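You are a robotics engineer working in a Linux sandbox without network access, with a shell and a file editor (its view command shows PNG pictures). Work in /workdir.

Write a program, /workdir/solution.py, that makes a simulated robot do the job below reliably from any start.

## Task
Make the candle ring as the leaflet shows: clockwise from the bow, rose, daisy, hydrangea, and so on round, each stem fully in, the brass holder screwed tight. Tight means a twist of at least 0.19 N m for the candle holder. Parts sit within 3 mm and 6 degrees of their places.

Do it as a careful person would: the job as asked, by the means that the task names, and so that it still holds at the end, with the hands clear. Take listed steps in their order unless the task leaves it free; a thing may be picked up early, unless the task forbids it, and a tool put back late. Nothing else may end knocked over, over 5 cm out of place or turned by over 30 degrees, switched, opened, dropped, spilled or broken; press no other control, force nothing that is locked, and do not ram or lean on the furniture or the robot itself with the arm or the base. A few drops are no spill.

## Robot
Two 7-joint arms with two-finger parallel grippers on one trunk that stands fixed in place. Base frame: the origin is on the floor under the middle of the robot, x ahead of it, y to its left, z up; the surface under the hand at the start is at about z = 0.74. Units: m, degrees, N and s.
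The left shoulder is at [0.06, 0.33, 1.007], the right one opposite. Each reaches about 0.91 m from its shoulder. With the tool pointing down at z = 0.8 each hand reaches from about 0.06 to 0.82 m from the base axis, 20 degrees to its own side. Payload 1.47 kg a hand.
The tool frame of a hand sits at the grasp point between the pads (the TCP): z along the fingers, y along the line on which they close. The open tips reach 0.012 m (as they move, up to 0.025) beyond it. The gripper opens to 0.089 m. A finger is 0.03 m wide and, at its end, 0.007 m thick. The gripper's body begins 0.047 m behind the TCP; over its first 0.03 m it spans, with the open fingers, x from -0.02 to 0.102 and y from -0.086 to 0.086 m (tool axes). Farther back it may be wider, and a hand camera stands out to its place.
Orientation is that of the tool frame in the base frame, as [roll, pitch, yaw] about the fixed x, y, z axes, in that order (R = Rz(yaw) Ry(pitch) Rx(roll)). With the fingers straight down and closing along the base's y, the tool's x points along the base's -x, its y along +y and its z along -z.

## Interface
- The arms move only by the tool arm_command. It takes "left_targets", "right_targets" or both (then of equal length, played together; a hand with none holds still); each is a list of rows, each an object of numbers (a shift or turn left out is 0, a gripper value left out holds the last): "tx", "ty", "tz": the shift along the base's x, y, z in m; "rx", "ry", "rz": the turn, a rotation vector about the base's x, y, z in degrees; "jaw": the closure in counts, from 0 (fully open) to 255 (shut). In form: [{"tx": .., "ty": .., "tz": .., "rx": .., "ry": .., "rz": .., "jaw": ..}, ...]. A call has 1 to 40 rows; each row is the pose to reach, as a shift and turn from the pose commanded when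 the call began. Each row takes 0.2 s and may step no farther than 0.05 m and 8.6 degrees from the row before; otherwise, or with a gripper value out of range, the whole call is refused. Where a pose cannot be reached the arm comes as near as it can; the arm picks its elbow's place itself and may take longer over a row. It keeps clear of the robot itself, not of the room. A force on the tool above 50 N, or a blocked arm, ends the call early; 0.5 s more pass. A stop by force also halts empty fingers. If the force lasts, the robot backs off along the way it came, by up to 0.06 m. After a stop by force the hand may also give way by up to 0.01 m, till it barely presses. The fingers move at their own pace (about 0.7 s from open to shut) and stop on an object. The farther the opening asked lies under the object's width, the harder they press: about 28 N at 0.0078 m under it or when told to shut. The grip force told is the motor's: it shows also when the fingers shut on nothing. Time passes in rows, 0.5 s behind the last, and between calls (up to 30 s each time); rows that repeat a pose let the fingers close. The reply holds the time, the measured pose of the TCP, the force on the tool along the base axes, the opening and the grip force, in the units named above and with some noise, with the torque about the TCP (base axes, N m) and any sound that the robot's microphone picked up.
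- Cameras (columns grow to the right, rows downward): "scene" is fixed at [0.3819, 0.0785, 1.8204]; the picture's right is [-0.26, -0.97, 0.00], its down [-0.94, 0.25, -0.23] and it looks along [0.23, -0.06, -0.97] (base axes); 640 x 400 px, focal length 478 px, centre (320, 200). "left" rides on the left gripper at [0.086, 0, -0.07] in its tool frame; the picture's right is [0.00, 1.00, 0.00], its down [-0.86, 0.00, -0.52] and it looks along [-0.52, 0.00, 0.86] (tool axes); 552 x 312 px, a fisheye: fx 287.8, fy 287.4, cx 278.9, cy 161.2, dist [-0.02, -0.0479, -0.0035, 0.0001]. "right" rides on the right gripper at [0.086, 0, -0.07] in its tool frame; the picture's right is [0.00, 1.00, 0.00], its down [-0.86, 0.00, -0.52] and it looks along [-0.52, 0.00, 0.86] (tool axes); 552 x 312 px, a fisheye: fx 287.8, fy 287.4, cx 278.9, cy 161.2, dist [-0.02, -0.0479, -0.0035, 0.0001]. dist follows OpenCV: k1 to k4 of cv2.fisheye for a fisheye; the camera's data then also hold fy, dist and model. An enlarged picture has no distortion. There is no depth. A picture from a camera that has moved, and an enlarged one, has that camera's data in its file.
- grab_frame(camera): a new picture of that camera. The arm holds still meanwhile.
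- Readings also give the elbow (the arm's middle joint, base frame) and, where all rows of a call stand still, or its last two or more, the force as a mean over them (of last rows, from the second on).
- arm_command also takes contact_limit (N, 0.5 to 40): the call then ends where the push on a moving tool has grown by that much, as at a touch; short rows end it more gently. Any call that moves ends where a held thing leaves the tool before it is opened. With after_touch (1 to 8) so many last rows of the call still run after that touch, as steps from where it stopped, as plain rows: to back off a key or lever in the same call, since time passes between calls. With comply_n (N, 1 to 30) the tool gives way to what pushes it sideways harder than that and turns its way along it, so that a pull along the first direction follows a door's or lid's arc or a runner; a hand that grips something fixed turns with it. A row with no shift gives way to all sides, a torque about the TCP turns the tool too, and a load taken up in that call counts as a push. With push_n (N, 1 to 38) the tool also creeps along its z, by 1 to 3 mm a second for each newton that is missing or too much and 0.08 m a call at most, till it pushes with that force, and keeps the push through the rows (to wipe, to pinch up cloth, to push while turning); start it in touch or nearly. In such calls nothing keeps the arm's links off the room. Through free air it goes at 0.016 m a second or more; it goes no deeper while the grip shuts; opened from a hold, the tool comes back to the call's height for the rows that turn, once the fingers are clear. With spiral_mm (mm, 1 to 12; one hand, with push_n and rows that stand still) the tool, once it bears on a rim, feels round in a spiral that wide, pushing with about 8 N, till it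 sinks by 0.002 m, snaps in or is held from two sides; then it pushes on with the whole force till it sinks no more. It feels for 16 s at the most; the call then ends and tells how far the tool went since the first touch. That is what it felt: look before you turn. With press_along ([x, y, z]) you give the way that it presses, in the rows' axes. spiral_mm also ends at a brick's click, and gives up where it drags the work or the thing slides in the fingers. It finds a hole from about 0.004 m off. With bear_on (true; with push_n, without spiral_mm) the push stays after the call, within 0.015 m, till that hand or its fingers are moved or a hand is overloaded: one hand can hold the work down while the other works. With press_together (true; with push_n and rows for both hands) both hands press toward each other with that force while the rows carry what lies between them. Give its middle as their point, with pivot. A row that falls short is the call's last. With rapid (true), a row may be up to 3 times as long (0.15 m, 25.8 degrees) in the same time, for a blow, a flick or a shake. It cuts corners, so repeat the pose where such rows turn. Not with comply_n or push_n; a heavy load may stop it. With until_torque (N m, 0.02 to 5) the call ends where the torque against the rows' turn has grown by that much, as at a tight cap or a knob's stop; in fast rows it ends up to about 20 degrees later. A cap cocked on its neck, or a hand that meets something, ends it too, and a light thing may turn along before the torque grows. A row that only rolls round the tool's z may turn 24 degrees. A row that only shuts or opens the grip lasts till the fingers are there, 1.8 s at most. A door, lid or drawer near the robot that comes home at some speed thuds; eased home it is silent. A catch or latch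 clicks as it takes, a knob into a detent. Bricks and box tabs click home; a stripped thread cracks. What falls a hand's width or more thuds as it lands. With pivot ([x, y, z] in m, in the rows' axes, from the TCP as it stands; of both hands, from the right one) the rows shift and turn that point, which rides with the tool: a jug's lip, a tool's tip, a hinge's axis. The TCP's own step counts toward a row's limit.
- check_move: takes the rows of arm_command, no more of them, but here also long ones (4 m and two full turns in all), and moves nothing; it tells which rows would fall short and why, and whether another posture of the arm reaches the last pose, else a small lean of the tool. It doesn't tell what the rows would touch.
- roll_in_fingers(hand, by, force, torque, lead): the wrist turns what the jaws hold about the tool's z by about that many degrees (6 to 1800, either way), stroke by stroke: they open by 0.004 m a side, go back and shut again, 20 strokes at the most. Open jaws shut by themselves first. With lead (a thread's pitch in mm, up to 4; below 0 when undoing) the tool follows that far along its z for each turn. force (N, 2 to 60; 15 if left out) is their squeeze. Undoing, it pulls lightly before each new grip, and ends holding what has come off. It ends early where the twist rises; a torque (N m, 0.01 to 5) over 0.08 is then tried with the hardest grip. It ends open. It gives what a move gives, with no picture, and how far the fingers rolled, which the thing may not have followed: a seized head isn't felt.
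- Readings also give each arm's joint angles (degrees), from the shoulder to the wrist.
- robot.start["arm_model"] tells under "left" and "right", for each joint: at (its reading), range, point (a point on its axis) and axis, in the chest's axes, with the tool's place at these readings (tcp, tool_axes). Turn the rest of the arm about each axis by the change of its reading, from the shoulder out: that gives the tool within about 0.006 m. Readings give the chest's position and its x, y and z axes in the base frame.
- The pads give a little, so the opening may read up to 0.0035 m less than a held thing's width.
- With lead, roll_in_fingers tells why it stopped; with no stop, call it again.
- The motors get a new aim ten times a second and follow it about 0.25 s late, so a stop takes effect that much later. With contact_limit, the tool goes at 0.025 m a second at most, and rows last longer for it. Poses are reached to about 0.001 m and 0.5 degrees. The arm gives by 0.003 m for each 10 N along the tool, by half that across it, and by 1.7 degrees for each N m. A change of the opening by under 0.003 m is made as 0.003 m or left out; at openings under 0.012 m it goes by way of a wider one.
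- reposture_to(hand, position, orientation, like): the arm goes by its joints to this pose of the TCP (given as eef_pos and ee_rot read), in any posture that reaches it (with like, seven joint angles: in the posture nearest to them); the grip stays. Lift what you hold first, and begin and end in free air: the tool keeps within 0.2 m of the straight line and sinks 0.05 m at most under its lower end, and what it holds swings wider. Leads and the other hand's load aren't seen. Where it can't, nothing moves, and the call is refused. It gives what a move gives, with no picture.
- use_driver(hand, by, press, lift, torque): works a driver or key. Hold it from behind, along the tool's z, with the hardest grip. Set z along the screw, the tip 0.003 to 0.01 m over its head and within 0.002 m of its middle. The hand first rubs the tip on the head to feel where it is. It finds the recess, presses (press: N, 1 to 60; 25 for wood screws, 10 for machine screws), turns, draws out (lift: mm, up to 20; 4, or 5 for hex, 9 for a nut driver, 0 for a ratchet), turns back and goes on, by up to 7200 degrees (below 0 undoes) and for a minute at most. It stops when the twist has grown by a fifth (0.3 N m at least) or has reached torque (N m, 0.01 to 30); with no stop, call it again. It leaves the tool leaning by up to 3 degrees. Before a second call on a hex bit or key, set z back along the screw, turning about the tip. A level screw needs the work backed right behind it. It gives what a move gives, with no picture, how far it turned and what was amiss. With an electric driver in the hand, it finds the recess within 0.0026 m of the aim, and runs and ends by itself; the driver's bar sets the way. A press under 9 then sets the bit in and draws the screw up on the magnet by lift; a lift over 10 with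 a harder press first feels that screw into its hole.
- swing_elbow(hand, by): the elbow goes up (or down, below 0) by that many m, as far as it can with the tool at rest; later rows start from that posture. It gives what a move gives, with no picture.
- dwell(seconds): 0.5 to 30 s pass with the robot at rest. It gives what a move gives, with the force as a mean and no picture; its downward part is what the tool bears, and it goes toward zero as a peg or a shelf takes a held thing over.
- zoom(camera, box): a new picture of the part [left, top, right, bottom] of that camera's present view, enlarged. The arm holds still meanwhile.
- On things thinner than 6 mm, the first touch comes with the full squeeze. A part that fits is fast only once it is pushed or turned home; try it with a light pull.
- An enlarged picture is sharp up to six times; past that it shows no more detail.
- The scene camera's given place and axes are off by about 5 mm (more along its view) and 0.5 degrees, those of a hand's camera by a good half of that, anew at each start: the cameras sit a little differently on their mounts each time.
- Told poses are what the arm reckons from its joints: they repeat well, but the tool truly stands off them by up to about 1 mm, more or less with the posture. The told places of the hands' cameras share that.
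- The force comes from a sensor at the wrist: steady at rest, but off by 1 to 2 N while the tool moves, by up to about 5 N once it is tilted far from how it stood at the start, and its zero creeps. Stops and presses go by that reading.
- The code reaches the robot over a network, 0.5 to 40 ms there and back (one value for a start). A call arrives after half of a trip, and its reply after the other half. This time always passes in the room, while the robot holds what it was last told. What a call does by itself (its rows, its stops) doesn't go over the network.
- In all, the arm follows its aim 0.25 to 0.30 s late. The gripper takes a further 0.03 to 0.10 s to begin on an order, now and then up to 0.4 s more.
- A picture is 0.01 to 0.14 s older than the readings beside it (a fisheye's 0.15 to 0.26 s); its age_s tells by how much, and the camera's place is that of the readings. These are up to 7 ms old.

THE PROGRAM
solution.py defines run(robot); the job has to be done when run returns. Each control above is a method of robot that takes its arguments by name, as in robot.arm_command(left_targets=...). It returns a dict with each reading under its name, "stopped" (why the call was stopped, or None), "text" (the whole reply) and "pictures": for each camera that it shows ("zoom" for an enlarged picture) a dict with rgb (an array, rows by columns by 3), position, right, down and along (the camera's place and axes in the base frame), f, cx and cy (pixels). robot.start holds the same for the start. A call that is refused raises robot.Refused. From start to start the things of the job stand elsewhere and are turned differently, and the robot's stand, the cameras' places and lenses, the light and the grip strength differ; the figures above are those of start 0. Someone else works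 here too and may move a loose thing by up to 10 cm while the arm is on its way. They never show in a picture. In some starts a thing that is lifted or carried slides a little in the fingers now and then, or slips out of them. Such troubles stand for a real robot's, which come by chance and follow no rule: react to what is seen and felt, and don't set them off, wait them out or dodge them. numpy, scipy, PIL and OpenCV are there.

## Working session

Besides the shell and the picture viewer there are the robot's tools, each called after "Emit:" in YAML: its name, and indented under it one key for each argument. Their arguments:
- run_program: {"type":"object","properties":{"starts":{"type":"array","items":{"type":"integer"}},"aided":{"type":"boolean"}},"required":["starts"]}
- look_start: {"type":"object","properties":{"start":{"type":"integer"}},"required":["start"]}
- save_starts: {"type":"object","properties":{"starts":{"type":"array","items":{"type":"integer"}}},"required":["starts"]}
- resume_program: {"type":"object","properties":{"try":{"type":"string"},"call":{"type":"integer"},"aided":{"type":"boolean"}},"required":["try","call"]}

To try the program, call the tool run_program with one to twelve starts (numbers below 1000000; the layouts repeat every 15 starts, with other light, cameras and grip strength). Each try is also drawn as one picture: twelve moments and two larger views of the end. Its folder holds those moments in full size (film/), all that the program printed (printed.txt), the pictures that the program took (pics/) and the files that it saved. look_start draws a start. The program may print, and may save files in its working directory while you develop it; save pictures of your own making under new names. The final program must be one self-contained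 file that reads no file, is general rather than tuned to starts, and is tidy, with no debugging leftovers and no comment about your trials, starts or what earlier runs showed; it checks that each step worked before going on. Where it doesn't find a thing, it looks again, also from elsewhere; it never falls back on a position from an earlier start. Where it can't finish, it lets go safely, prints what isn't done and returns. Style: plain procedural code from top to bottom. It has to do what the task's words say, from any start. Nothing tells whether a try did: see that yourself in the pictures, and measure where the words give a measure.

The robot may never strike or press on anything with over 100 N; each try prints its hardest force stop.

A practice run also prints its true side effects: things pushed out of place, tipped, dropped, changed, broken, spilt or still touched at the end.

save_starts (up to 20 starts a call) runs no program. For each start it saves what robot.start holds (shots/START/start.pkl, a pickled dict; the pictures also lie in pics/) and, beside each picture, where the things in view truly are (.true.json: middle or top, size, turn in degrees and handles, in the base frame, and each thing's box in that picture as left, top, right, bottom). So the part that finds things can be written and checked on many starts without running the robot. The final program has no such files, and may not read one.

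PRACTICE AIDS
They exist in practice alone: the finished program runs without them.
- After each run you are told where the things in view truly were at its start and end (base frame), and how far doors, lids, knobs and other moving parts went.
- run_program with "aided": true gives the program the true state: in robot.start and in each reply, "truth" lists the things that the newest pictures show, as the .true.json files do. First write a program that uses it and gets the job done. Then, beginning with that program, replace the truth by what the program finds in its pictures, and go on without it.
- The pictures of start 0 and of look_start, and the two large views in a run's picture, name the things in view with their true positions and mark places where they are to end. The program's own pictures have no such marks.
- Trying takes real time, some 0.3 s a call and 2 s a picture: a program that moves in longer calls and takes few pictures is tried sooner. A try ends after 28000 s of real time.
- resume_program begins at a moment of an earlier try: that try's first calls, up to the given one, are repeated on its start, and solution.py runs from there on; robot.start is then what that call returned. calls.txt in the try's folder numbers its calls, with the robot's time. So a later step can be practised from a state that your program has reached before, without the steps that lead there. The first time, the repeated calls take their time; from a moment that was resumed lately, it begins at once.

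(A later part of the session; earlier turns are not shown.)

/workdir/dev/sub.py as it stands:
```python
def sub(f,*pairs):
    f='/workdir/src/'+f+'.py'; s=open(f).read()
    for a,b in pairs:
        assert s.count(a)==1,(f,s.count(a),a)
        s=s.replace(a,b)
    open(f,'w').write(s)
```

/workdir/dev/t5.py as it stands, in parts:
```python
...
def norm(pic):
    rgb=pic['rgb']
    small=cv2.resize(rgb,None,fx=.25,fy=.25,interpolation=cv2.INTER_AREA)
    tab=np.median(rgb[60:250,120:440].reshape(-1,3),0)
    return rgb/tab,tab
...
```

```bash
cd /workdir && cat src/e_work.py src/g_run.py src/z_dev.py
```

```text
# ---------------------------------------------------------------- taking and placing

def hang_of(kind):
    """How far a held part may reach below the TCP."""
    return PARTS[kind]["grip"] + 0.03


def locate(picture, kind, near, foot=TABLE):
    """The middle of an upright part of this kind that is seen from above near a point, or None."""
    grid = grid_around(near, 0.06, 0.0005)
    layer = plan_view(picture, grid)
    score = likeness(kind, layer, grid, foot) * (np.linalg.norm(grid["points"] - near, axis=-1) < 0.024)
    found = peaks(score, grid, 0.4, 0.04)
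    if not found or np.linalg.norm(found[0][1] - near) > 0.016:
        return None
    point = found[0][1]
    if kind in MARKS:
        material, height, radius = MARKS[kind]
        mark = cv2.morphologyEx(layer(material, foot + height), cv2.MORPH_CLOSE,
                                cv2.getStructuringElement(cv2.MORPH_ELLIPSE, (17, 17)))
        for _ in range(3):
            weight = (mark + 1e-6) * (np.linalg.norm(grid["points"] - point, axis=-1) < radius)
            point = np.tensordot(weight, grid["points"], 2) / weight.sum()
    return point


def still_there(hand, kind, at, foot=TABLE):
    """Whether the hand, just above this point, sees the part stand upright there."""
    grid = grid_around(at, 0.035, 0.001)
    picture = snap(hand, np.array([*at, foot + PARTS[kind]["grip"]]), 0.07)
    score = likeness(kind, plan_view(picture, grid), grid, foot)[np.linalg.norm(grid["points"] - at, axis=-1) < 0.003]
    note('score', kind, score.max())
    return score.max() > PARTS[kind]["match"]


def add_strangers(picture, at):
    """Takes note of parts that the picture shows near this point, where none was known to stand."""
    grid = grid_around(at, 0.12, 0.002)
    layer = plan_view(picture, grid)
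    for thing in list_things({kind: likeness(kind, layer, grid) for kind in PARTS}, grid, 0.65):
        if np.linalg.norm(thing["at"] - at) < 0.1 and all(
                np.linalg.norm(thing["at"] - known["at"]) > 0.018 for known in state["things"]):
            note('stranger', thing)
            state["things"].append(thing)


def holds(hand):
    """Whether the shut fingers have something between them."""
    return reading(hand, "finger_gap") > 0.012


def let_go(hand, gap, rise):
    """Opens the fingers and draws them straight up."""
    set_gap(hand, gap)
    move(hand, raised(state["aim"][hand], rise), step=0.015)


def grasp(hand, pose, narrowest, widest):
    """Lowers the open hand to the pose and shuts it; it lets go again if the width is wrong."""
    opening, above = float(reading(hand, "finger_gap")), state["aim"][hand]
    touched = move(hand, pose, contact_limit=8)
    if not touched and narrowest < set_gap(hand, 0) < widest:
        return True
    note('missed', touched, reading(hand, "finger_gap"))
    state["failed"].append((hand, pose))
    let_go(hand, opening, above[2] - state["aim"][hand][2])
    return False


def take(job):
    """Picks up the job's part. Returns whether the hand holds it."""
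    hand, kind, thing = job["hand"], job["kind"], job["thing"]
    part = PARTS[kind]
    use(hand)
    set_gap(hand, part["width"] + OPEN_TO_TAKE)
    picture = look_down(hand, thing["at"], best_grip(job, thing["at"], TABLE, OPEN_TO_TAKE, thing)[3], 0.12)
    at = locate(picture, kind, thing["at"])
    note('close', job, at)
    if at is None:
        return False
    thing["at"] = at
    add_strangers(picture, at)
    job["grip"] = best_grip(job, at, TABLE, OPEN_TO_TAKE, thing)
    if job["grip"] is None:
        return False
    above = raised(job["grip"], part["height"] - part["grip"] + 0.015)
    if travel(hand, above, rest=1):
        state["failed"].append((hand, job["grip"]))
        return False
    settle_at(hand, above)
    if not (still_there(hand, kind, at) and grasp(hand, job["grip"], part["width"] - 0.004, part["width"] + 0.004)):
        return False
    forget(thing)
    note('grip', job)
    return True


def carry(hand, kind, above):
    """Brings the held part to this pose. Returns whether it is there and still held."""
    if not holds(hand) or travel(hand, above, hang_of(kind), step=0.03):
        return False
    settle_at(hand, above)
    return holds(hand)


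def lower_into(hand, seated, depth, spiral):
    """Lowers the load into an opening this deep, feeling for it if it lands on the rim.

    Returns how high above its seat the load stays.
    """
    move(hand, raised(seated, -0.006), contact_limit=5)
    note('touch', hand, seated)
    if 0.0018 < measured_pose(hand)[2] - seated[2] < depth + 0.007 and holds(hand):
        play({hand: [state["aim"][hand]] * 3}, push_n=9, spiral_mm=spiral, press_along=[0, 0, -1])
        note('spiral', hand, seated)
    return measured_pose(hand)[2] - seated[2]


def set_down(hand, kind, pose):
    """Lowers the held part at this pose till it touches, and lets go."""
    part = PARTS[kind]
    if holds(hand):
        travel(hand, raised(pose, 0.025), hang_of(kind), step=0.03)
        move(hand, raised(pose, -0.002), contact_limit=3)
    let_go(hand, max(part["width"], float(reading(hand, "finger_gap"))) + OPEN_TO_TAKE, 0.05)


def look_at_place(hand, place, yaw, hang=0.03):
    """A picture from above a place of the ring, and what read_ring finds in it."""
    picture = look_down(hand, ring_point(place), yaw, 0.15 if place is None else 0.2, hang)
    return picture, read_ring(picture)


def is_seen_in_place(hand, kind, place, yaw):
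    """Whether a look from above, or a second one at another yaw, shows the part in its place."""
    for turn in (0, -50 * np.sign(yaw + 1e-3)):
        picture, seen = look_at_place(hand, place, yaw + turn)
        note('after', kind, place, seen)
        if place in seen:
            return True
        at = locate(picture, kind, ring_point(None), PARTS[kind]["seat"]) if seen and place is None else None
        if at is not None and np.linalg.norm(at - ring_point(None)) < 0.0025:
            return True
    return False


def put(job):
    """Sets the held part into its place, or else back where it stood. Returns whether it is in."""
    hand, kind, place = job["hand"], job["kind"], job["place"]
    part = PARTS[kind]
    depth = part["rim"] - part["seat"]
    for spiral in (4, 6):
        seated = best_grip(job, ring_point(place), part["seat"], OPEN_TO_LEAVE)
        if seated is None or not holds(hand):
            break
        _, seen = look_at_place(hand, place, seated[3], hang_of(kind))
        at = seen.get(place, ring_point(place))
        note('ring', job, seen, at)
        seated = best_grip(job, at, part["seat"], OPEN_TO_LEAVE)
        if not seen or seated is None:
            break
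        if not carry(hand, kind, raised(seated, depth + 0.008)):
            state["failed"].append((hand, seated))
            continue
        note('held', job)
        if lower_into(hand, seated, depth, spiral) < part["play"] and holds(hand):
            let_go(hand, part["width"] + OPEN_TO_LEAVE, part["height"] - part["grip"] + 0.015)
            state["fitted"].append((kind, place))
            if is_seen_in_place(hand, kind, place, seated[3]):
                return True
            state["fitted"].pop()
            return False
    set_down(hand, kind, job["grip"])
    return False


# ---------------------------------------------------------------- screwing the holder on

def twist(hand, samples):
    """The mean torque with which the hand is held back in turning clockwise."""
    torques = []
    for _ in range(samples):
        state["reply"] = state["robot"].dwell(seconds=0.5)
        torques.append(reading(hand, "torque")[2])
    return np.mean(torques)


def holder_arc(start, end, tilt, step=8):
    """The poses that turn the hand round the holder from one yaw to another."""
    foot = PARTS["holder"]["seat"] - THREAD_TRAVEL
    count = max(1, int(np.ceil(abs(end - start) / step)))
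    return [grip_pose("holder", ring_point(None), foot, yaw, tilt) for yaw in np.linspace(start, end, count + 1)[1:]]


def choose_stroke():
    """The hand, tilt and first and last yaw of the longest free stroke round the holder, or None."""
    centre, around, ways = ring_point(None), obstacles(), []
    around = around[np.linalg.norm(around[:, :2] - centre, axis=1) > 0.01]
    for hand in HANDS:
        for tilt in TILTS[:5]:
            free = yaw_costs(hand, "holder", centre, PARTS["holder"]["seat"] - THREAD_TRAVEL, tilt, 0.01, around) < np.inf
            stretches = np.split(np.arange(len(YAWS)), np.flatnonzero(~free))
            yaws = YAWS[max((stretch[free[stretch]] for stretch in stretches), key=len)]
            if len(yaws) > 10:
                ways.append((min(len(yaws), 36) - 0.5 * tilt, hand, tilt,
                             min(yaws.max(), yaws.mean() + 105), max(yaws.min(), yaws.mean() - 105)))
    return max(ways)[1:] if ways else None


def tighten(hand, first, tilt):
    """Turns the holder on in small steps, weighing the twist at rest. Returns whether it is tight."""
    zero = twist(hand, 6)
    set_gap(hand, 0)
    for pose in holder_arc(first, first - 48, tilt, 3):
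        play({hand: [pose]})
        torque = twist(hand, 3) - zero
        note('creep', hand, torque)
        if torque > TIGHT - 0.02 and (torque + twist(hand, 3) - zero) / 2 > TIGHT:
            return True
    return False


def screw_holder():
    """Turns the holder down its stud stroke by stroke. Returns whether it is tight."""
    part, stroke = PARTS["holder"], choose_stroke()
    if stroke is None:
        return False
    hand, tilt, first, last = stroke
    use(hand)
    set_gap(hand, part["width"] + 0.012)
    if not look_at_place(hand, None, first)[1]:
        return False
    grip = holder_arc(first, first, tilt)[0]
    if (travel(hand, raised(grip, 0.035), rest=1) or not still_there(hand, "holder", ring_point(None), part["seat"])
            or not grasp(hand, grip, part["width"] - 0.004, part["width"] + 0.004)):
        return False
    tight = False
    for _ in range(int(2000 / (first - last)) + 1):
        if abs(set_gap(hand, 0) - part["width"]) > 0.004:
            break
        stop = play({hand: holder_arc(first, last, tilt)}, until_torque=0.08)
        note('stroke', hand, stop)
        set_gap(hand, part["width"] + 0.009)
        play({hand: holder_arc(state["aim"][hand][3], first, tilt)})
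        if stop:
            tight = tighten(hand, first, tilt)
            if tight:
                break
            set_gap(hand, part["width"] + 0.009)
            play({hand: holder_arc(state["aim"][hand][3], first, tilt)})
    let_go(hand, part["width"] + 0.009, 0.04)
    return is_seen_in_place(hand, "holder", None, state["aim"][hand][3]) and tight


# ---------------------------------------------------------------- the job

def fit(kind):
    """Brings the parts of one kind into their places. Returns whether all are in."""
    mishaps = 0
    while open_places(kind) and mishaps < 6:
        job = choose_job(kind) if len(loose(kind)) >= len(open_places(kind)) else None
        note('job', job)
        if job and take(job) and put(job):
            continue
        mishaps += 1
        survey()
        note('survey')
        for other in PLACES:
            if other == kind or len(loose(other)) < len(open_places(other)):
                recover(other)
    return not open_places(kind)


def fasten_holder():
    """Sets the holder on its stud and screws it tight. Returns whether it is."""
    for _ in range(3):
        if not fit("holder"):
            return False
        if screw_holder():
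            return True
        survey()
        if loose("holder"):
            state["fitted"].clear()
    return False


def build():
    """Does the steps of the leaflet in their order. Returns what isn't done."""
    if not any(survey() and all(calibrate(hand) for hand in HANDS) for _ in range(3)):
        return "the ring wasn't found, so nothing is fitted"
    note('survey')
    if not fasten_holder():
        return "the holder isn't screwed tight, so the later steps are left out"
    for kind in PLACES:
        if not fit(kind):
            return f"not every {kind} is in its place, so the later steps are left out"
    seen = {}
    for yaw in (-40, 40):
        seen.update(look_at_place(state["hand"], None, yaw)[1])
    return None if len(seen) == HOLES else f"{HOLES - len(seen)} of the picks are no longer seen in their holes"


def run(robot):
    state.clear()
    state.update(robot=robot, reply=robot.start, table={}, error={hand: np.zeros(6) for hand in HANDS},
                 leaflet=None, ring=None, racks=np.zeros((0, 2)), things=[], fitted=[], failed=[])
    state["aim"] = {hand: measured_pose(hand) for hand in HANDS}
    for hand in HANDS:
        if abs(state["aim"][hand][3]) > 120:
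            wound_clockwise = reading(hand, "joint angles")[6] > 0
            state["aim"][hand][3] = state["aim"][hand][3] % 360 - 360 * wound_clockwise
    undone = build()
    for hand in HANDS:
        park(hand)
    print(f"Not done: {undone}." if undone else "The candle ring is made.")


import time as _time
NM={'battery candle':'candle','candle chimney':'chimney','candle holder':'holder'}
D=dict(truth=[],log=open('log.txt','w'))
def out(*a,loud=False):
    t=' '.join(str(x) for x in a); D['log'].write('%.0f #%d c%d '%(state['reply']['time_s'],D.get('n',0),state['robot'].n)+t+'\n'); D['log'].flush()
    if loud: print(t)
def mm(v): return 'None' if v is None or len(np.atleast_1d(v))==0 else '['+' '.join('%.1f'%x for x in np.atleast_1d(v)*1000)+']'
def pp(p): return 'None' if p is None else '(%.0f %.0f %.0f y%.0f t%.0f)'%(*p[:3]*1000,*p[3:])
def tru(kind,p):
    T=[t for t in D['truth'] if NM.get(t['name'],t['name'].split()[0])==kind]
    return min(T,key=lambda t:np.linalg.norm(np.array(t['centre'][:2])-p[:2])) if T else None
def err(kind,p):
    t=None if p is None else tru(kind,p)
    return 'n/a' if t is None else mm(p-t['centre'][:len(p)])+' tilt %s z %s'%(t['tilt'],t['centre'][2])
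import pickle as _pk, copy as _cp
REC=open('rec.pkl','wb'); _snap=snap
def snap(hand,*a,**k):
    p=_snap(hand,*a,**k); D['n']=D.get('n',-1)+1
    D.setdefault('recs',[]).append(dict(n=D['n'],pic={x:y for x,y in p.items() if x!='rgb'},truth=D['truth'],pose=measured_pose(hand),gap=float(reading(hand,'finger_gap')),job=_cp.deepcopy(D.get('job')),time=state['reply']['time_s'],
        state=_cp.deepcopy({x:state.get(x) for x in ('ring','fitted','things','leaflet','racks','rack holes','failed')})))
    return p
def note(tag,*a):
    if tag=='job': D['job']=a[0]
    for r in D.pop('recs',[]): _pk.dump(dict(r,tag=tag,args=a if tag in('fit','after') else None),REC); REC.flush()
    if tag=='survey':
        out('survey',len(state['things']),' '.join(t['kind'][:2] for t in state['things']),mm(state['ring']['centre']),len(state['rack holes']))
    elif tag=='job':
        j=a[0]; out('JOB',j and (j['kind'],j['place'],j['hand'],j['tilt'],mm(j['thing']['at'])))
    elif tag=='close': out(' ',tag,a[0]['kind'],None if a[1] is None else mm(a[1]-a[0]['thing']['at']),'err',err(a[0]['kind'],a[1]))
    elif tag in('grip','held'): h=a[0]['hand']; out(' ',tag,pp(measured_pose(h)),'gap',reading(h,'finger_gap'))
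    elif tag=='ring': out('  ring',len(a[1]),a[0]['place'] in a[1],mm(a[2]-ring_point(a[0]['place'])),err('moss',ring_point(None))[:12])
    elif tag in('touch','spiral'): out(' ',tag,mm((measured_pose(a[0])-a[1])[:3]),reading(a[0],'force'),(state['reply']['stopped'] or '')[30:60])
    elif tag=='after': out('  after',len(a[2]),a[1] in a[2],err(a[0],ring_point(a[1])))
    elif tag=='stroke': out('  stroke',pp(state['aim'][a[0]]),reading(a[0],'force'),(a[1] or '')[30:60])
    elif tag=='creep': out('  creep %.3f'%a[1])
    elif tag=='fit': out('  FIT',a[0],mm(a[1]),'lean %.0f head %.0f q %.2f'%(np.degrees(np.arccos(a[2][2])),np.degrees(np.arctan2(a[2][1],a[2][0])),a[3]),err(a[0],a[1]+a[2]*PARTS[a[0]]['height']/2))
    elif tag=='plan': g=a[0]; out('  PLAN',g and (g['hand'],pp(g['pose']),'up %.0f skew %.2f cost %.0f'%(g['upright'],g['skew'],g['cost'])),'stand' if a[1] is not None else 'lay',pp(a[2]))
    elif tag=='fallen': out('  fallen hover %.2f'%a[1])
    elif tag=='hole': out('  hole',mm(a[0]))
    elif tag=='rescued': out('  RESCUED',a[0],mm(a[1]))
    else: out(' ',tag,*a)
class Spy:
    def __init__(s,r): s.r=r; s.start=r.start; s.Refused=r.Refused; s.n=0
    def __getattr__(s,name):
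        def f(**k):
            r=getattr(s.r,name)(**k); s.n+=1
            if 'truth' in r and r.get('pictures'): D['truth']=r['truth']
            st=r.get('stopped')
            if st and not ('contact_limit' in k and 'force on the tool changed' in st) and 'torque grew' not in st and 'spiral_mm' not in k: out('STOP',name,st[:150])
            for key in r:
                if 'sound' in key or 'hear' in key: out('SOUND',r[key])
            return r
        return f
_play=play
def play(*a,**k):
    r=_play(*a,**k)
    if r=='the hand fell short': out('SHORT',{h:(pp(p[-1]),pp(measured_pose(h))) for h,p in a[0].items()})
    return r
_run=run
def run(robot):
    t=_time.process_time()
    try: _run(Spy(robot))
    except Exception:
        import traceback; tb=traceback.format_exc(); out(tb); print('CRASH',tb[-150:])
    print('cpu %.0f'%(_time.process_time()-t),'fitted',len(state['fitted']))
```

```bash
cd /workdir && cat src/f_rescue.py; cat dev/t24.py; cat dev/drop_tail.py; cat dev/rec.py; cat build.sh
```

```text
# ---------------------------------------------------------------- reading a fallen part's pose

def middle_height(kind):
    """How far the middle of a part's biggest piece lies from its foot."""
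    profile = SHAPES[kind][-1][0]
    return (profile[0][0] + profile[-1][0]) / 2


def lowest_point(kind, foot, axis):
    """The height of the lowest point of a part whose axis runs from its foot in this direction."""
    return min(foot[2] + height * axis[2] - radius * np.hypot(*axis[:2])
               for profile, _, _ in SHAPES[kind] for height, radius in profile)


def on_ring(at):
    return np.linalg.norm(at[:2] - ring_point(None)) < RING_RADIUS


def on_table(at):
    """Whether a thing at this point can only be resting on the bare table."""
    return (np.linalg.norm(at[:2] - ring_point(None)) > RING_RADIUS + 0.02
            and np.all(np.linalg.norm(state["racks"] - at[:2], axis=1) > 0.02))


def gain_maps(picture, kind):
    """For each piece of a part, how well each pixel suits it (-1 to 1), at half the picture's size."""
    layers = materials(picture)
    any_piece = np.max([layers[material] for _, material, _ in SHAPES[kind]], axis=0)
    return [cv2.resize(np.float32(2 * np.maximum(layers[material], 0.5 * any_piece * (weight <= 1)) - 1),
                       None, fx=0.5, fy=0.5, interpolation=cv2.INTER_AREA) for _, material, weight in SHAPES[kind]]


def overlap(kind, views, foot, axis):
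    """How well a part's outline in this pose suits the views: the sum over its pixels, and the mean."""
    across = np.linalg.svd([axis])[2][1:]
    angles = np.linspace(0, 2 * np.pi, 16, endpoint=False)
    circle = np.c_[np.cos(angles), np.sin(angles)] @ across
    total = area = 0
    for picture, gains in views:
        labels = np.zeros(gains[0].shape, np.uint8)
        facing = np.sign(axis @ (picture["position"] - foot))
        for index, (profile, _, _) in sorted(enumerate(SHAPES[kind]), key=lambda item: facing * item[1][0][0][0]):
            pixels = project(picture, np.vstack([foot + height * axis + radius * circle for height, radius in profile]))
            cv2.fillConvexPoly(labels, cv2.convexHull(np.int32(np.clip(pixels - 0.5, -2000, 2000) * 8)), index + 1, shift=4)
        for index, (_, _, weight) in enumerate(SHAPES[kind]):
            covered = gains[index][labels == index + 1]
            total, area = total + weight * covered.sum(), area + weight * covered.size
    return total, total / max(area, 1)


def read_pose(kind, pictures, near):
    """The foot and axis of a part that the pictures show near a point, or None."""
    grid = grid_around(near, 0.06, 0.002)
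    layers = [plan_view(picture, grid) for picture in pictures]
    closeness = ramp(np.linalg.norm(grid["points"] - near, axis=-1), 0.06, 0.02)
    blobs = [(score, *point, height) for height in (0.757, 0.767, 0.777, 0.79) for score, point in peaks(
        closeness * np.mean([band(layer(SHAPES[kind][-1][1], height), grid, 0, PARTS[kind]["width"] / 2)
                             for layer in layers], axis=0), grid, 0.1, 0.05)]
    if not blobs:
        return None
    middle = np.array(max(blobs)[1:])
    views = [(picture, gain_maps(picture, kind)) for picture in pictures]
    resting = PARTS[kind] is not PICK and on_table(middle)

    def unpack(values):
        axis = values[3:] / np.linalg.norm(values[3:])
        foot = values[:3] - middle_height(kind) * axis
        return foot + [0, 0, resting * (TABLE - lowest_point(kind, foot, axis))], axis

    def misfit(values):
        return -overlap(kind, views, *unpack(values))[0]

    axes = [(0, 0, 1), (0, 0, -1)] + [(np.cos(angle), np.sin(angle), rise) for rise in (0.5, 0, -0.45, -1.2)
                                      for angle in np.radians(np.arange(0, 360, 12))]
    fits = []
    for _ in range(2):
        for guess in sorted((np.r_[middle, axis] for axis in axes), key=misfit)[:2]:
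            simplex = np.vstack([guess, guess + np.diag([0.004] * 3 + [0.25] * 3)])
            fits.append(minimize(misfit, guess, method="Nelder-Mead", options=dict(initial_simplex=simplex, maxfev=350)))
        best = min(fits, key=lambda fit: fit.fun).x
        middle = best[:3]
    note('fit', kind, *unpack(best), overlap(kind, views, *unpack(best))[1])
    return unpack(best) if overlap(kind, views, *unpack(best))[1] > 0.4 else None


def examine(kind, at):
    """Looks at a point from three sides. Returns the foot and axis of the part there, or None."""
    hand = "left" if at[1] > 0 else "right"
    use(hand)
    set_gap(hand, 0.07)
    yaw = bearing(hand, at)
    ahead, left = tool_axes((0, 0, 0, yaw, 0))[:2, :2].T * [[1], [-1]]
    return read_pose(kind, [look_down(hand, at, yaw, 0.085, aside=aside)
                            for aside in (0.11 * left, -0.11 * ahead, -0.11 * left)], at)


# ---------------------------------------------------------------- standing a fallen part up

def clear_spots(hand):
    """Points on the bare table, well within this hand's reach, that have room all round."""
    grid = make_grid((0.38, -0.46), (0.72, 0.46), 0.02)
    around = obstacles()
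    room = (np.linalg.norm(grid["points"][..., None, :] - around[:, :2], axis=-1) - around[:, 2]).min(-1)
    score = np.minimum(room, 0.14) - 0.2 * abs(np.linalg.norm(grid["points"] - shoulder(hand)[:2], axis=-1) - 0.48)
    return [point for _, point in peaks(score * (room > 0.05) * (grid["points"][..., 1] * SIDE[hand] > -0.15),
                                        grid, 0.0, 0.06)[:8]]


def fallen_grips(kind, foot, axis):
    """The ways to pinch a fallen part, cheapest first.

    Each tells the tilt at which the part would be upright in the hand, and where its foot would be.
    """
    point = foot + (PARTS[kind]["grip"] + PAD_MIDDLE) * axis
    floor = TABLE if on_table(point) else max(TABLE, lowest_point(kind, foot, axis))
    heading = np.degrees(np.arctan2(axis[1], axis[0]))
    around, grips = obstacles(), []
    for yaw in (heading, heading - np.copysign(180, heading), *YAWS[::2]):
        for tilt in FALLEN_TILTS if abs(yaw) <= YAWS.max() else ():
            pose = pinch_pose(kind, point[:2], floor + 0.003, yaw, tilt)
            pose[2] += max(0, point[2] - (pose[:3] + tool_axes(pose)[:, 2] * PAD_MIDDLE)[2])
            forward, skew, along = axis @ tool_axes(pose)
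            slack = round(min(OPEN_TO_TAKE + 0.05 * abs(skew), 0.085 - PARTS[kind]["width"]), 3)
            for hand in HANDS if PARTS[kind] is PICK or abs(skew) < 0.55 else ():
                grips.append(dict(hand=hand, pose=pose, slack=slack, skew=abs(skew),
                                  upright=np.degrees(np.arctan2(forward, -along)),
                                  hold=(foot - pose[:3]) @ tool_axes(pose) * [1, 0, 1],
                                  cost=pose_cost(hand, kind, pose, slack, around) + 60 * abs(skew)))
    return sorted((grip for grip in grips if grip["cost"] < np.inf), key=lambda grip: grip["cost"])


def plan_standing(kind, grips):
    """The best grip from which the part can be stood up at once, with the point and pose for it; or None."""
    around, plans = obstacles(), []
    for grip in [grip for grip in grips if grip["skew"] < 0.09 and -38 < grip["upright"] < 52][:12]:
        hand = grip["hand"]
        for point in state["rack holes"] if PARTS[kind] is PICK else clear_spots(hand):
            for yaw in YAWS[::2]:
                pose = hold_pose(grip["hold"], [*point, TABLE + 0.001], yaw, max(grip["upright"], -35))
                cost = grip["cost"] + pose_cost(hand, kind, pose, OPEN_TO_TAKE, around) + 0.3 * abs(grip["upright"] - 5)
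                if cost < np.inf:
                    plans.append((cost, grip, point, pose))
    return min(plans, key=lambda plan: plan[0])[1:] if plans else None


def plan_laying(kind, grip):
    """The cost and pose for laying the gripped part on a clear spot, so that it can be stood up next."""
    hand, around = grip["hand"], obstacles()
    wanted = 64 if PARTS[kind] is PICK else 90
    leans = {tilt: (tilt - grip["upright"] + 180) % 360 - 180 for tilt in range(-30, 56, 5)}
    tilt = min(leans, key=lambda tilt: abs(abs(leans[tilt]) - wanted))
    plans = [(np.inf, None)]
    for point in clear_spots(hand):
        for yaw in YAWS[::3]:
            pose = pinch_pose(kind, point, TABLE + 0.005, yaw, tilt)
            footward = yaw if leans[tilt] > 0 else yaw - np.copysign(180, yaw)
            following = pose_cost(hand, kind, pinch_pose(kind, point, TABLE + 0.003, footward, 58), OPEN_TO_TAKE, around)
            plans.append((pose_cost(hand, kind, pose, OPEN_TO_TAKE, around) + min(following, 150)
                          + 0.2 * abs(footward - bearing(hand, point)), pose))
    cost, pose = min(plans, key=lambda plan: plan[0])
    return cost + 2 * max(0, abs(leans[tilt]) - 90), pose


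def pick_up_fallen(kind, grip, foot, axis):
    """Takes a fallen part in this grip if it still lies as it did. Returns whether the hand holds it."""
    hand, width = grip["hand"], PARTS[kind]["width"]
    use(hand)
    set_gap(hand, width + grip["slack"])
    above = raised(grip["pose"], 0.05)
    if travel(hand, above, rest=1):
        state["failed"].append((hand, grip["pose"]))
        return False
    settle_at(hand, above)
    picture = snap(hand, foot + middle_height(kind) * axis, 0.07)
    note('fallen', grip, overlap(kind, [(picture, gain_maps(picture, kind))], foot, axis)[1])
    return (overlap(kind, [(picture, gain_maps(picture, kind))], foot, axis)[1] > 0.1
            and grasp(hand, grip["pose"], width / 2, width + grip["slack"] - 0.003))


def stand_in_rack(kind, grip, hole, pose):
    """Sets the held pick into a hole of a rack. Returns where it stands, or None."""
    hand = grip["hand"]
    for spiral in (5, 8):
        if not holds(hand):
            break
        grid = grid_around(hole, 0.025, 0.0005)
        picture = look_down(hand, hole, pose[3], 0.07, hang_of(kind))
        found = peaks(rack_hole_likeness(plan_view(picture, grid), grid), grid, 0.1, 0.03)
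        note('hole', found and found[0][1] - hole)
        if not found:
            break
        hole = found[0][1]
        pose = hold_pose(grip["hold"], [*hole, TABLE + 0.001], *pose[3:])
        if (carry(hand, kind, raised(pose, RACK_TOP - TABLE + 0.012))
                and lower_into(hand, pose, RACK_TOP - TABLE, spiral) < 0.009 and holds(hand)):
            let_go(hand, PARTS[kind]["width"] + OPEN_TO_TAKE, 0.05)
            return hole
    state["failed"].append((hand, pose))
    return None


def rescue(kind, at):
    """Makes sure of a part near this point, standing it up if need be. Returns where it stands, or None."""
    for _ in range(6):
        found = examine(kind, at)
        if found is None:
            return None
        foot, axis = found
        at = (foot + middle_height(kind) * axis)[:2]
        if axis[2] > 0.95 and not on_ring(at):
            return at
        grips = fallen_grips(kind, foot, axis)
        grip, point, pose = plan_standing(kind, grips) or (None, None, None)
        if grip is None:
            steepest = sorted(grips, key=lambda grip: grip["cost"] + 2 * max(0, abs(grip["upright"]) - 110))
            plans = [(grip, *plan_laying(kind, grip)) for grip in steepest[:6]]
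            grip, _, pose = min(plans, key=lambda plan: plan[0]["cost"] + plan[1], default=(None, None, None))
        note('plan', grip, point, pose)
        if pose is None:
            return None
        if not pick_up_fallen(kind, grip, foot, axis):
            continue
        if point is not None and PARTS[kind] is PICK:
            hole = stand_in_rack(kind, grip, point, pose)
            if hole is not None:
                return hole
            pose = grip["pose"]
        if holds(grip["hand"]):
            at = (pose[:3] + PAD_MIDDLE * tool_axes(pose)[:, 2])[:2]
        set_down(grip["hand"], kind, pose)
    return None


def recover(kind):
    """Looks for the parts of this kind that are still needed, and sees to it that they stand."""
    standing = 0
    for thing in loose(kind) + [dict(at=point) for point in list_strays(kind)]:
        if standing == len(open_places(kind)):
            break
        if "kind" in thing or all(np.linalg.norm(thing["at"] - other["at"]) > 0.03 for other in loose(kind)):
            forget(thing)
            at = rescue(kind, thing["at"])
            note('rescued', kind, at)
            if at is not None:
                state["things"].append(dict(kind=kind, at=at))
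                standing += 1


import sys,time; sys.path.insert(0,'dev')
from rec import *
o={}
for r in recs('01[56]_*',('after','close','score'),('chimney',)):
    state.update(r['state']); 
    if r['tag']=='after':
        read_ring(r['pic']); c=ring_point(None); p=locate(r['pic'],'chimney',c,.768)
    elif r['tag']=='close': c=np.array(tru(r,'chimney',r['job']['thing']['at'])['centre'][:2]); p=locate(r['pic'],'chimney',r['job']['thing']['at'])
    else:
        at=r['job']['thing']['at']; grid=grid_around(at,.035,.001); o.setdefault('sc',[]).append(round(float(likeness('chimney',plan_view(r['pic'],grid),grid)[np.linalg.norm(grid['points']-at,axis=-1)<.003].max()),2)); continue
    o.setdefault(r['tag'],[]).append(None if p is None else round(float(np.linalg.norm(p-c)*1000),1))
for k,v in o.items(): print(k,v)
R=list(recs('017_*',('fallen',))); o=[]
for i in range(0,len(R),3):
    t=R[i]['target']; k=NM.get(t['name'],t['name'].split()[0]); state.update(R[i]['state']); state['racks']=np.zeros((0,2))
    r=read_pose(k,[x['pic'] for x in R[i:i+3]],np.array(t['centre'][:2]))
    if r is None: print(k,'none'); continue
    foot,ax=r; c=foot+PARTS[k]['height']/2*ax
    o.append('%s%d:%+.0f/%.1f'%(k[:2],t['tilt'],np.degrees(np.arccos(ax[2]))-t['tilt'],np.linalg.norm(c-t['centre'])*1000))
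print(' '.join(sorted(o)))

_snap2=snap
def snap(hand,*a,**k):
    p=_snap2(hand,*a,**k); r=D.pop('rec'); D['rec']=None
    if D.get('keep'): _pk.dump(dict(r,tag=D['keep'],target=D.get('target')),REC); REC.flush()
    return p
def _run(robot):
    state.clear()
    state.update(robot=robot, reply=robot.start, table={}, error={hand: np.zeros(6) for hand in HANDS},
                 leaflet=None, ring=None, racks=[], things=[], fitted=[])
    state["aim"] = {hand: measured_pose(hand) for hand in HANDS}
    for hand in HANDS:
        if abs(state["aim"][hand][3]) > 120:
            state["aim"][hand][3] = state["aim"][hand][3] % 360 - 360 * (state["reply"][hand + "_joint angles"][6] > 0)
    survey()
    for hand in HANDS: calibrate(hand)
    rng=np.random.default_rng(int(abs(robot.start['left_eef_pos'][0])*1e4))
    T=sorted(state['things'],key=lambda t:t['at'][1])
    cnt={}
    for thing in T:
        k=thing['kind']
        if cnt.get(k,0)>=2: continue
        hand='left' if thing['at'][1]>0 else 'right'
        job=dict(kind=k,thing=thing,hand=hand,tilt=0)
        if best_grip(job,thing['at'],TABLE,OPEN_TO_TAKE,thing) is None:
            job['tilt']=22
            if best_grip(job,thing['at'],TABLE,OPEN_TO_TAKE,thing) is None: continue
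        if not take(job): continue
        cnt[k]=cnt.get(k,0)+1
        p=raised(state['aim'][hand],0.03 if k in('candle','chimney') else rng.uniform(0.02,0.08)); move(hand,p)
        p=p+[0,0,0,0,50 if job['tilt']==0 else 40]; move(hand,p,rest=1); set_gap(hand,0.075); move(hand,raised(p,0.05),rest=4)
    for hand in HANDS: park(hand)
    robot.dwell(seconds=10)
    D['keep']='survey'; survey(); seen={}
    D['keep']=None
    pics=robot.grab_frame(camera='scene'); T=D['truth']
    D['keep']='fallen'
    for t in sorted(T,key=lambda t:t['centre'][1]):
        if t['tilt']<10 or 'moss' in t['name'] or t['centre'][2]<0.7: continue
        at=np.array(t['centre'][:2]); hand='left' if at[1]>0 else 'right'; use(hand); D['target']=t
        if np.linalg.norm(at-shoulder(hand)[:2])>0.72: continue
        look_down(hand,at,bearing(hand,at),0.1)
        for turn in (-45,45):
            pose=np.array([*at,0.87,bearing(hand,at)+turn,0.]); pose[:2]+=0.02*tool_axes(pose)[:2,0]
            travel(hand,pose,rest=2); snap(hand,np.array(t['centre']),0.08)
    print([(t['name'][:8],t['tilt']) for t in T if t['tilt']>5])
from off import *
sys.path.insert(0,'.')
from mont import mont
G=globals()
def src(*names):
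    exec(''.join(open(f'src/{n}.py').read() for n in names),G)
src(*sorted(os.path.basename(f)[:-3] for f in glob.glob('src/[a-y]_*.py')))
def note(*a): pass
NM={'battery candle':'candle','candle chimney':'chimney','candle holder':'holder'}
def recs(pat,tags=None,kinds=None):
    for d in sorted(glob.glob('runs/'+pat)):
        if not os.path.exists(d+'/rec.pkl'): continue
        F=sorted((f for f in glob.glob(d+'/pics/*.png') if not os.path.basename(f).startswith('000')),key=lambda f:int(os.path.basename(f).split('_')[0]))
        f=open(d+'/rec.pkl','rb')
        while True:
            try: r=pickle.load(f)
            except EOFError: break
            if tags and r['tag'] not in tags: continue
            if kinds and not (r['job'] and r['job']['kind'] in kinds): continue
            r['run']=d[5:]; r['file']=F[r['n']+(d[5:8]=='017' and r['tag']=='fallen')]
            r['pic']['rgb']=np.array(Image.open(r['file']).convert('RGB'))
            yield r
def tru(r,kind,p):
    T=[t for t in r['truth'] if NM.get(t['name'],t['name'].split()[0])==kind]
    return min(T,key=lambda t:np.linalg.norm(np.array(t['centre'][:2])-p[:2])) if T else None
def files(run):
    return sorted((f for f in glob.glob('runs/'+run+'/pics/*.png') if not os.path.basename(f).startswith('000')),key=lambda f:int(os.path.basename(f).split('_')[0]))
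if __name__=='__main__':
    F=files(sys.argv[1]); mont([F[int(i)] for i in sys.argv[4:]],'pics/a.png',int(sys.argv[2]),float(sys.argv[3]))
#!/bin/sh
cd /workdir && cat src/[a-z]_*.py > solution.py && python3 -m py_compile solution.py
```

```bash
cd /workdir && python3 - <<'E'
import sys; sys.path.insert(0,'dev')
from sub import sub
sub('f_rescue',('''        axis = values[3:] / np.linalg.norm(values[3:])
        foot''','''        axis = values[3:] / np.linalg.norm(values[3:])
        if resting and kind != "holder":
            axis = axis * ([0, 0, 1] if abs(axis[2]) > 0.8 else [1, 1, 0])
            axis = axis / np.linalg.norm(axis)
        foot'''))
E
time python3 dev/t24.py
```

```text
close [2.0, 2.2, 1.2, 1.2, 0.3, 1.1, 0.9, 1.3, 1.3, 0.7, 1.2, 0.8, 1.2, 2.2, 0.7, 1.5, 0.5, 1.9, 1.7, 0.9]
sc [0.74, 0.78, 0.74, 0.78, 0.73, 0.85, 0.83, 0.8, 0.7, 0.75, 0.9, 0.83, 0.79, 0.81, 0.74, 0.79, 0.81, 0.73, 0.74, 0.75]
after [0.3, 1.4, 0.9, 0.2, 1.4, 1.6, 1.0, 1.2, 0.5, 1.0, None, 0.4, 1.1, 1.3, 0.9, 0.7, 0.9, 1.0, 0.7, 0.4]
bo180:-1/1.0 bo64:-3/2.2 bo90:-4/1.8 ca90:+0/0.5 ca90:+0/0.6 ch90:+0/0.6 ch90:+0/0.9 ch90:+0/1.1 ch90:+0/1.7 da180:-1/0.8 da180:-2/0.9 da64:-1/2.2 da90:-1/2.3 da90:-1/2.3 da90:-3/1.4 hy180:-0/0.6 hy180:-1/0.8 hy68:-2/1.0 hy90:-1/1.1 hy90:-2/1.1 hy90:-2/1.6 hy90:-3/0.8 ro113:-3/3.1 ro180:-2/1.3 ro180:-2/2.5 ro180:-2/3.0 ro90:-2/1.3 ro90:-2/1.8
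real	0m36.333s
user	0m34.221s
sys	0m2.416s
```

```bash
cd /workdir && ./build.sh
```

```text
(no output)
```

Emit:
run_program:
  starts: [31,42]
  aided: true

```text
start 31: the program ran to its end; ended at 1199 s after 805 calls; force stops 0; side effects: none; picture: runs/019_start31/film.png
truly, at the start (base frame, m): moss ring base middle [0.704, 0.057, 0.756], turned -94.0 degrees; daisy pick middle [0.854, 0.508, 0.763], turned -49.0 degrees; rose pick middle [0.634, 0.27, 0.763], turned 26.0 degrees; hydrangea pick middle [0.558, 0.334, 0.763], turned 111.0 degrees; bow pick middle [0.659, 0.394, 0.763], turned -67.0 degrees; rose pick middle [0.488, 0.35, 0.763], turned 45.0 degrees; daisy pick middle [0.894, 0.307, 0.763], turned -132.0 degrees; hydrangea pick middle [0.625, 0.484, 0.763], turned 179.0 degrees; rose pick middle [0.454, -0.214, 0.763], turned -49.0 degrees; hydrangea pick middle [0.728, -0.34, 0.763], turned 166.0 degrees; daisy pick middle [0.799, -0.32, 0.763], turned -44.0 degrees; daisy pick middle [0.655, -0.315, 0.763], turned -172.0 degrees; hydrangea pick middle [0.556, -0.181, 0.763], turned 32.0 degrees; rose pick middle [0.538, -0.028, 0.763], turned 96.0 degrees; battery candle middle [0.5, 0.172, 0.778], turned 155.0 degrees; candle chimney middle [0.639, -0.141, 0.784], turned 177.0 degrees
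truly, at the end (base frame, m): moss ring base middle [0.704, 0.055, 0.756], turned -95.0 degrees; daisy pick middle [0.775, 0.107, 0.776], turned -97.0 degrees; rose pick middle [0.742, 0.134, 0.776], turned 14.0 degrees; hydrangea pick middle [0.791, 0.068, 0.776], turned 38.0 degrees; bow pick middle [0.617, 0.063, 0.776], turned -100.0 degrees; rose pick middle [0.63, 0.103, 0.776], turned -46.0 degrees; daisy pick middle [0.661, 0.132, 0.776], turned -90.0 degrees; hydrangea pick middle [0.701, 0.143, 0.776], turned 162.0 degrees; rose pick middle [0.685, -0.03, 0.776], turned -45.0 degrees; hydrangea pick middle [0.727, -0.029, 0.776], turned 176.0 degrees; daisy pick middle [0.764, -0.009, 0.776], turned 2.0 degrees; daisy pick middle [0.647, -0.012, 0.776], turned -178.0 degrees; hydrangea pick middle [0.623, 0.022, 0.776], turned 122.0 degrees; rose pick middle [0.787, 0.027, 0.776], turned 108.0 degrees; battery candle middle [0.518, 0.146, 0.778], turned 164.0 degrees; candle chimney middle [0.639, -0.141, 0.784], turned 177.0 degrees
Not done: not every candle is in its place, so the later steps are left out.
cpu 137 fitted 14

start 42: the program ran to its end; ended at 639 s after 395 calls; force stops 0; side effects: none; picture: runs/019_start42/film.png
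truly, at the start (base frame, m): moss ring base middle [0.683, 0.028, 0.756], turned -2.0 degrees; daisy pick middle [0.793, 0.204, 0.763], turned 16.0 degrees; rose pick middle [0.419, 0.237, 0.763], turned 34.0 degrees; hydrangea pick middle [0.658, 0.444, 0.763], turned -176.0 degrees; bow pick middle [0.568, 0.213, 0.763], turned 90.0 degrees; rose pick middle [0.564, 0.329, 0.763], turned 36.0 degrees; daisy pick middle [0.509, 0.132, 0.763], turned 9.0 degrees; hydrangea pick middle [0.784, 0.414, 0.763], turned -30.0 degrees; rose pick middle [0.536, -0.249, 0.763], turned 95.0 degrees; hydrangea pick middle [0.507, -0.025, 0.763], turned -85.0 degrees; daisy pick middle [0.793, -0.219, 0.763], turned -21.0 degrees; daisy pick middle [0.794, -0.122, 0.763], turned 1.0 degrees; hydrangea pick middle [0.723, -0.214, 0.764], turned -90.0 degrees; rose pick middle [0.591, -0.254, 0.763], turned -101.0 degrees; battery candle middle [0.78, 0.311, 0.778], turned -98.0 degrees; candle chimney middle [0.679, -0.396, 0.784], turned 105.0 degrees
truly, at the end (base frame, m): moss ring base middle [0.681, 0.027, 0.756], turned -4.0 degrees; daisy pick middle [0.793, 0.204, 0.763], turned 16.0 degrees; rose pick middle [0.359, 0.209, 0.764], turned 150.0 degrees; hydrangea pick middle [0.658, 0.444, 0.763], turned -176.0 degrees; bow pick middle [0.594, 0.022, 0.776], turned 74.0 degrees; rose pick middle [0.708, 0.111, 0.776], turned 29.0 degrees; daisy pick middle [0.509, 0.132, 0.763], turned 9.0 degrees; hydrangea pick middle [0.784, 0.414, 0.763], turned -30.0 degrees; rose pick middle [0.676, -0.061, 0.776], turned 106.0 degrees; hydrangea pick middle [0.507, -0.025, 0.763], turned -85.0 degrees; daisy pick middle [0.793, -0.219, 0.763], turned -21.0 degrees;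 daisy pick middle [0.794, -0.122, 0.763], turned 1.0 degrees; hydrangea pick middle [0.723, -0.214, 0.764], turned -90.0 degrees; rose pick middle [0.591, -0.254, 0.763], turned -101.0 degrees; battery candle middle [0.78, 0.311, 0.778], turned -98.0 degrees; candle chimney middle [0.679, -0.396, 0.784], turned 105.0 degrees
Not done: not every rose is in its place, so the later steps are left out.
cpu 81 fitted 4
```

```bash
cd /workdir && grep -n -v -E "creep|stroke" runs/019_start42/log.txt | tail -60; echo ------; grep -v -E "creep|stroke" runs/019_start31/log.txt | cut -c1-150 | sed -n '14,70p'
```

```text
30:279 #25 c151   held (596 22 828 y-30 t0) gap 0.0304
31:280 #25 c152   touch [-0.1 -0.1 15.2] [-1.1 -0.1 -0.3] the force on the tool changed 
32:289 #25 c153   spiral [-2.6 0.2 -0.3] [-0.4 -0.2  0.3] it sank and bears again, or is
33:293 #26 c157   after 13 True [0.3 0.4] tilt 0 z 0.776
34:293 #26 c157 JOB ('rose', 10, 'right', 0, '[539.9 -246.5]')
35:302 #27 c162   close rose [-3.5 -2.4] err [0.4 0.1] tilt 0 z 0.763
36:305 #28 c166   score rose 1.0
37:308 #28 c168   grip (536 -249 789 y12 t-0) gap 0.0313
38:311 #29 c170   ring 13 True [-0.2 -0.0] [1.0 -0.5] t
39:314 #29 c171   held (679 -60 829 y24 t-0) gap 0.0313
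40:315 #29 c172   touch [-0.5 0.3 16.8] [ 0.2 -0.5  1. ]  the force on the tool changed
41:322 #29 c173   spiral [-4.8 -1.8 0.7] [ 0.3 -0.5  0.9]  it sank and bears again, or i
42:326 #30 c177   after 12 True [0.4 0.5] tilt 0 z 0.776
43:326 #30 c177 JOB ('rose', 4, 'left', 0, '[566.3 331.7]')
44:335 #31 c182   close rose [-2.3 -0.9] err [-0.0 1.8] tilt 0 z 0.763
45:337 #32 c184   score rose 1.0
46:340 #32 c186   grip (564 331 788 y-0 t-0) gap 0.0313
47:343 #33 c188   ring 11 True [-0.2 0.2] [0.6 0.1] ti
48:347 #33 c190   held (708 112 828 y-18 t-0) gap 0.0304
49:349 #33 c191   touch [0.1 -0.1 -0.2] [-0.3 -0.3  0.4] the force on the tool changed 
50:353 #34 c195   after 11 True [0.4 0.7] tilt 0 z 0.776
51:353 #34 c195 JOB ('rose', 1, 'left', 0, '[419.2 239.6]')
52:358 #35 c198   close rose [0.0 -0.7] err [0.3 2.0] tilt 0 z 0.763
53:358 #35 c199 SOUND thud
54:361 #36 c201   score rose 0.0
55:375 #44 c215 survey 11 ro hy hy hy hy da da da da ch ca [681.7 28.3] 11
56:393 #47 c224   FIT rose [590.9 -255.1 745.1] lean 3 head -18 q 0.90 [1.0 -1.5 5.6] tilt 0 z 0.763
57:393 #47 c224   RESCUED rose [592.6 -255.7]
58:406 #50 c233   FIT rose [370.0 220.6 778.6] lean 133 head -136 q 0.20 [-1.4 -0.4 -1.3] tilt 134 z 0.764
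59:406 #50 c233   RESCUED rose None
60:406 #50 c233 JOB None
61:422 #58 c247 survey 11 ro hy hy hy hy da da da da ch ca [681.4 28.1] 12
62:440 #61 c256   FIT rose [590.4 -254.7 745.3] lean 3 head -14 q 0.89 [0.7 -1.1 5.8] tilt 0 z 0.763
63:440 #61 c256   RESCUED rose [592.4 -255.3]
64:453 #64 c265   FIT rose [369.9 220.3 778.2] lean 134 head -136 q 0.20 [-1.5 -0.5 -2.0] tilt 134 z 0.764
65:453 #64 c265   RESCUED rose None
66:453 #64 c265 JOB None
67:467 #72 c279 survey 11 ro hy hy hy hy da da da da ch ca [681.6 28.1] 12
68:486 #75 c288   FIT rose [590.9 -254.8 744.5] lean 2 head -24 q 0.90 [0.8 -1.2 4.9] tilt 0 z 0.763
69:486 #75 c288   RESCUED rose [592.2 -255.5]
70:498 #78 c297   FIT rose [370.6 220.1 777.7] lean 133 head -136 q 0.20 [-0.9 -0.7 -2.4] tilt 134 z 0.764
71:498 #78 c297   RESCUED rose None
72:498 #78 c297 JOB None
73:512 #86 c311 survey 11 ro hy hy hy hy da da da da ch ca [681.3 28.0] 12
74:530 #89 c320   FIT rose [590.4 -255.1 745.6] lean 3 head -12 q 0.89 [0.6 -1.4 6.1] tilt 0 z 0.763
75:530 #89 c320   RESCUED rose [592.3 -255.5]
76:542 #92 c329   FIT rose [369.8 220.3 778.4] lean 134 head -136 q 0.21 [-1.4 -0.6 -1.8] tilt 134 z 0.764
77:542 #92 c329   RESCUED rose None
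78:542 #92 c329 JOB None
79:558 #100 c343 survey 11 ro hy hy hy hy da da da da ch ca [681.5 28.0] 11
80:577 #103 c352   FIT rose [590.8 -254.7 745.1] lean 2 head -17 q 0.90 [0.5 -1.0 5.6] tilt 0 z 0.763
81:577 #103 c352   RESCUED rose [592.0 -255.1]
82:590 #106 c361   FIT rose [370.3 219.8 777.4] lean 134 head -137 q 0.21 [-1.1 -0.8 -2.9] tilt 134 z 0.764
83:590 #106 c361   RESCUED rose None
84:590 #106 c361 JOB None
85:604 #114 c375 survey 11 ro hy hy hy hy da da da da ch ca [681.7 28.3] 12
86:621 #117 c384   FIT rose [590.9 -255.0 745.5] lean 2 head -22 q 0.90 [0.7 -1.3 6.0] tilt 0 z 0.763
87:621 #117 c384   RESCUED rose [592.1 -255.5]
88:634 #120 c393   FIT rose [370.8 220.7 778.4] lean 132 head -136 q 0.20 [-0.8 -0.3 -1.4] tilt 134 z 0.764
89:634 #120 c393   RESCUED rose None
------
120 #31 c80   held (703 56 808 y-24 t8) gap 0.0544
122 #31 c81   touch [0.4 0.1 2.6] [-0.3  1.1 -1.1] the force on the tool changed 
129 #31 c82   spiral [-0.6 0.8 0.0] [-3.3  2.6  0.5] it sank and bears again, or is
134 #32 c86   after 11 False n/a
141 #34 c91   score holder 0.9979961
297 #35 c168   after 12 False n/a
297 #35 c168 JOB ('bow', 0, 'left', 0, '[658.4 392.8]')
302 #36 c171   close bow [-0.2 -0.6] err [-0.8 -1.8] tilt 0 z 0.763
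304 #37 c173   score bow 0.99803853
307 #37 c175   grip (658 392 788 y6 t-0) gap 0.0302
311 #38 c177   ring 13 True [0.1 -0.0] [-0.6 -0.1] 
313 #38 c178   held (616 62 829 y-24 t-0) gap 0.0302
315 #38 c179   touch [0.2 0.4 -0.3] [-0.2  0.3  0.4] the force on the tool changed 
319 #39 c183   after 13 True [-0.6 -0.5] tilt 0 z 0.776
319 #39 c183 JOB ('rose', 1, 'left', 0, '[488.7 350.7]')
325 #40 c186   close rose [-0.5 -0.3] err [0.3 0.4] tilt 0 z 0.763
329 #41 c190   score rose 1.0
332 #41 c192   grip (488 351 789 y0 t0) gap 0.0302
336 #42 c194   ring 13 True [0.0 -0.1] [-1.0 -0.2] 
339 #42 c195   held (628 103 829 y-90 t0) gap 0.0302
341 #42 c196   touch [0.4 0.2 0.1] [-0.2  0.3  0.5] the force on the tool changed 
345 #43 c200   after 13 True [-1.1 -0.1] tilt 0 z 0.776
345 #43 c200 JOB ('rose', 4, 'left', 8, '[634.1 271.6]')
351 #44 c203   close rose [-0.2 -0.2] err [-0.1 1.4] tilt 0 z 0.763
353 #45 c205   score rose 0.9993037
356 #45 c207   grip (632 272 790 y-6 t8) gap 0.0317
359 #46 c209   ring 10 True [-0.6 -0.1] [0.3 -0.3] t
362 #46 c211   held (739 138 830 y-18 t8) gap 0.0317
364 #46 c212   touch [-0.1 0.5 -0.8] [-0.2  0.3  0.3] the force on the tool changed 
368 #47 c216   after 12 True [-0.6 -0.3] tilt 0 z 0.776
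368 #47 c216 JOB ('rose', 10, 'right', 8, '[458.2 -212.6]')
377 #48 c221   close rose [-1.2 -0.6] err [3.0 0.7] tilt 0 z 0.763
379 #49 c223   score rose 0.99353826
382 #49 c225   grip (455 -214 790 y18 t8) gap 0.0313
385 #50 c227   ring 12 True [-0.2 -0.1] [1.6 0.6] ti
388 #50 c228   held (686 -30 830 y24 t8) gap 0.0313
390 #50 c229   touch [0.6 0.5 -0.0] [ 0.7 -0.1  1. ]  the force on the tool changed
394 #51 c233   after 13 True [2.9 0.5] tilt 0 z 0.776
394 #51 c233 JOB ('rose', 7, 'left', 22, '[540.1 -27.5]')
403 #52 c238   close rose [-3.7 -1.0] err [-1.6 -0.4] tilt 0 z 0.763
405 #53 c240   score rose 0.99811995
408 #53 c242   grip (533 -26 792 y-36 t22) gap 0.031
411 #54 c244   ring 8 True [0.3 0.0] [-1.0 -0.1] 
414 #54 c245   held (783 32 832 y-24 t22) gap 0.031
415 #54 c246   touch [0.1 0.8 15.5] [-0.9  0.5 -0.1] the force on the tool changed 
418 #54 c247   spiral [-0.4 0.8 -0.1] [-0.4  0.6  0.7] it sank and bears again, or is
422 #55 c251   after 7 True [-2.4 -1.1] tilt 0 z 0.776
422 #55 c251 JOB ('daisy', 11, 'right', 0, '[656.7 -313.4]')
431 #56 c256   close daisy [-0.3 -1.4] err [1.4 0.2] tilt 0 z 0.763
434 #57 c258   score daisy 0.9996094
437 #57 c260   grip (656 -314 789 y0 t0) gap 0.0313
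440 #58 c262   ring 13 True [-0.8 -0.2] [1.7 0.9] ti
443 #58 c263   held (650 -11 829 y-6 t-0) gap 0.0313
445 #58 c264   touch [0.2 -0.3 -0.1] [-0.1 -0.2  1. ]  the force on the tool changed
449 #59 c268   after 13 True [1.5 -0.0] tilt 0 z 0.776
449 #59 c268 JOB ('daisy', 8, 'right', 22, '[800.9 -319.0]')
454 #60 c271   close daisy [-1.0 0.9] err [1.0 1.9] tilt 0 z 0.763
```

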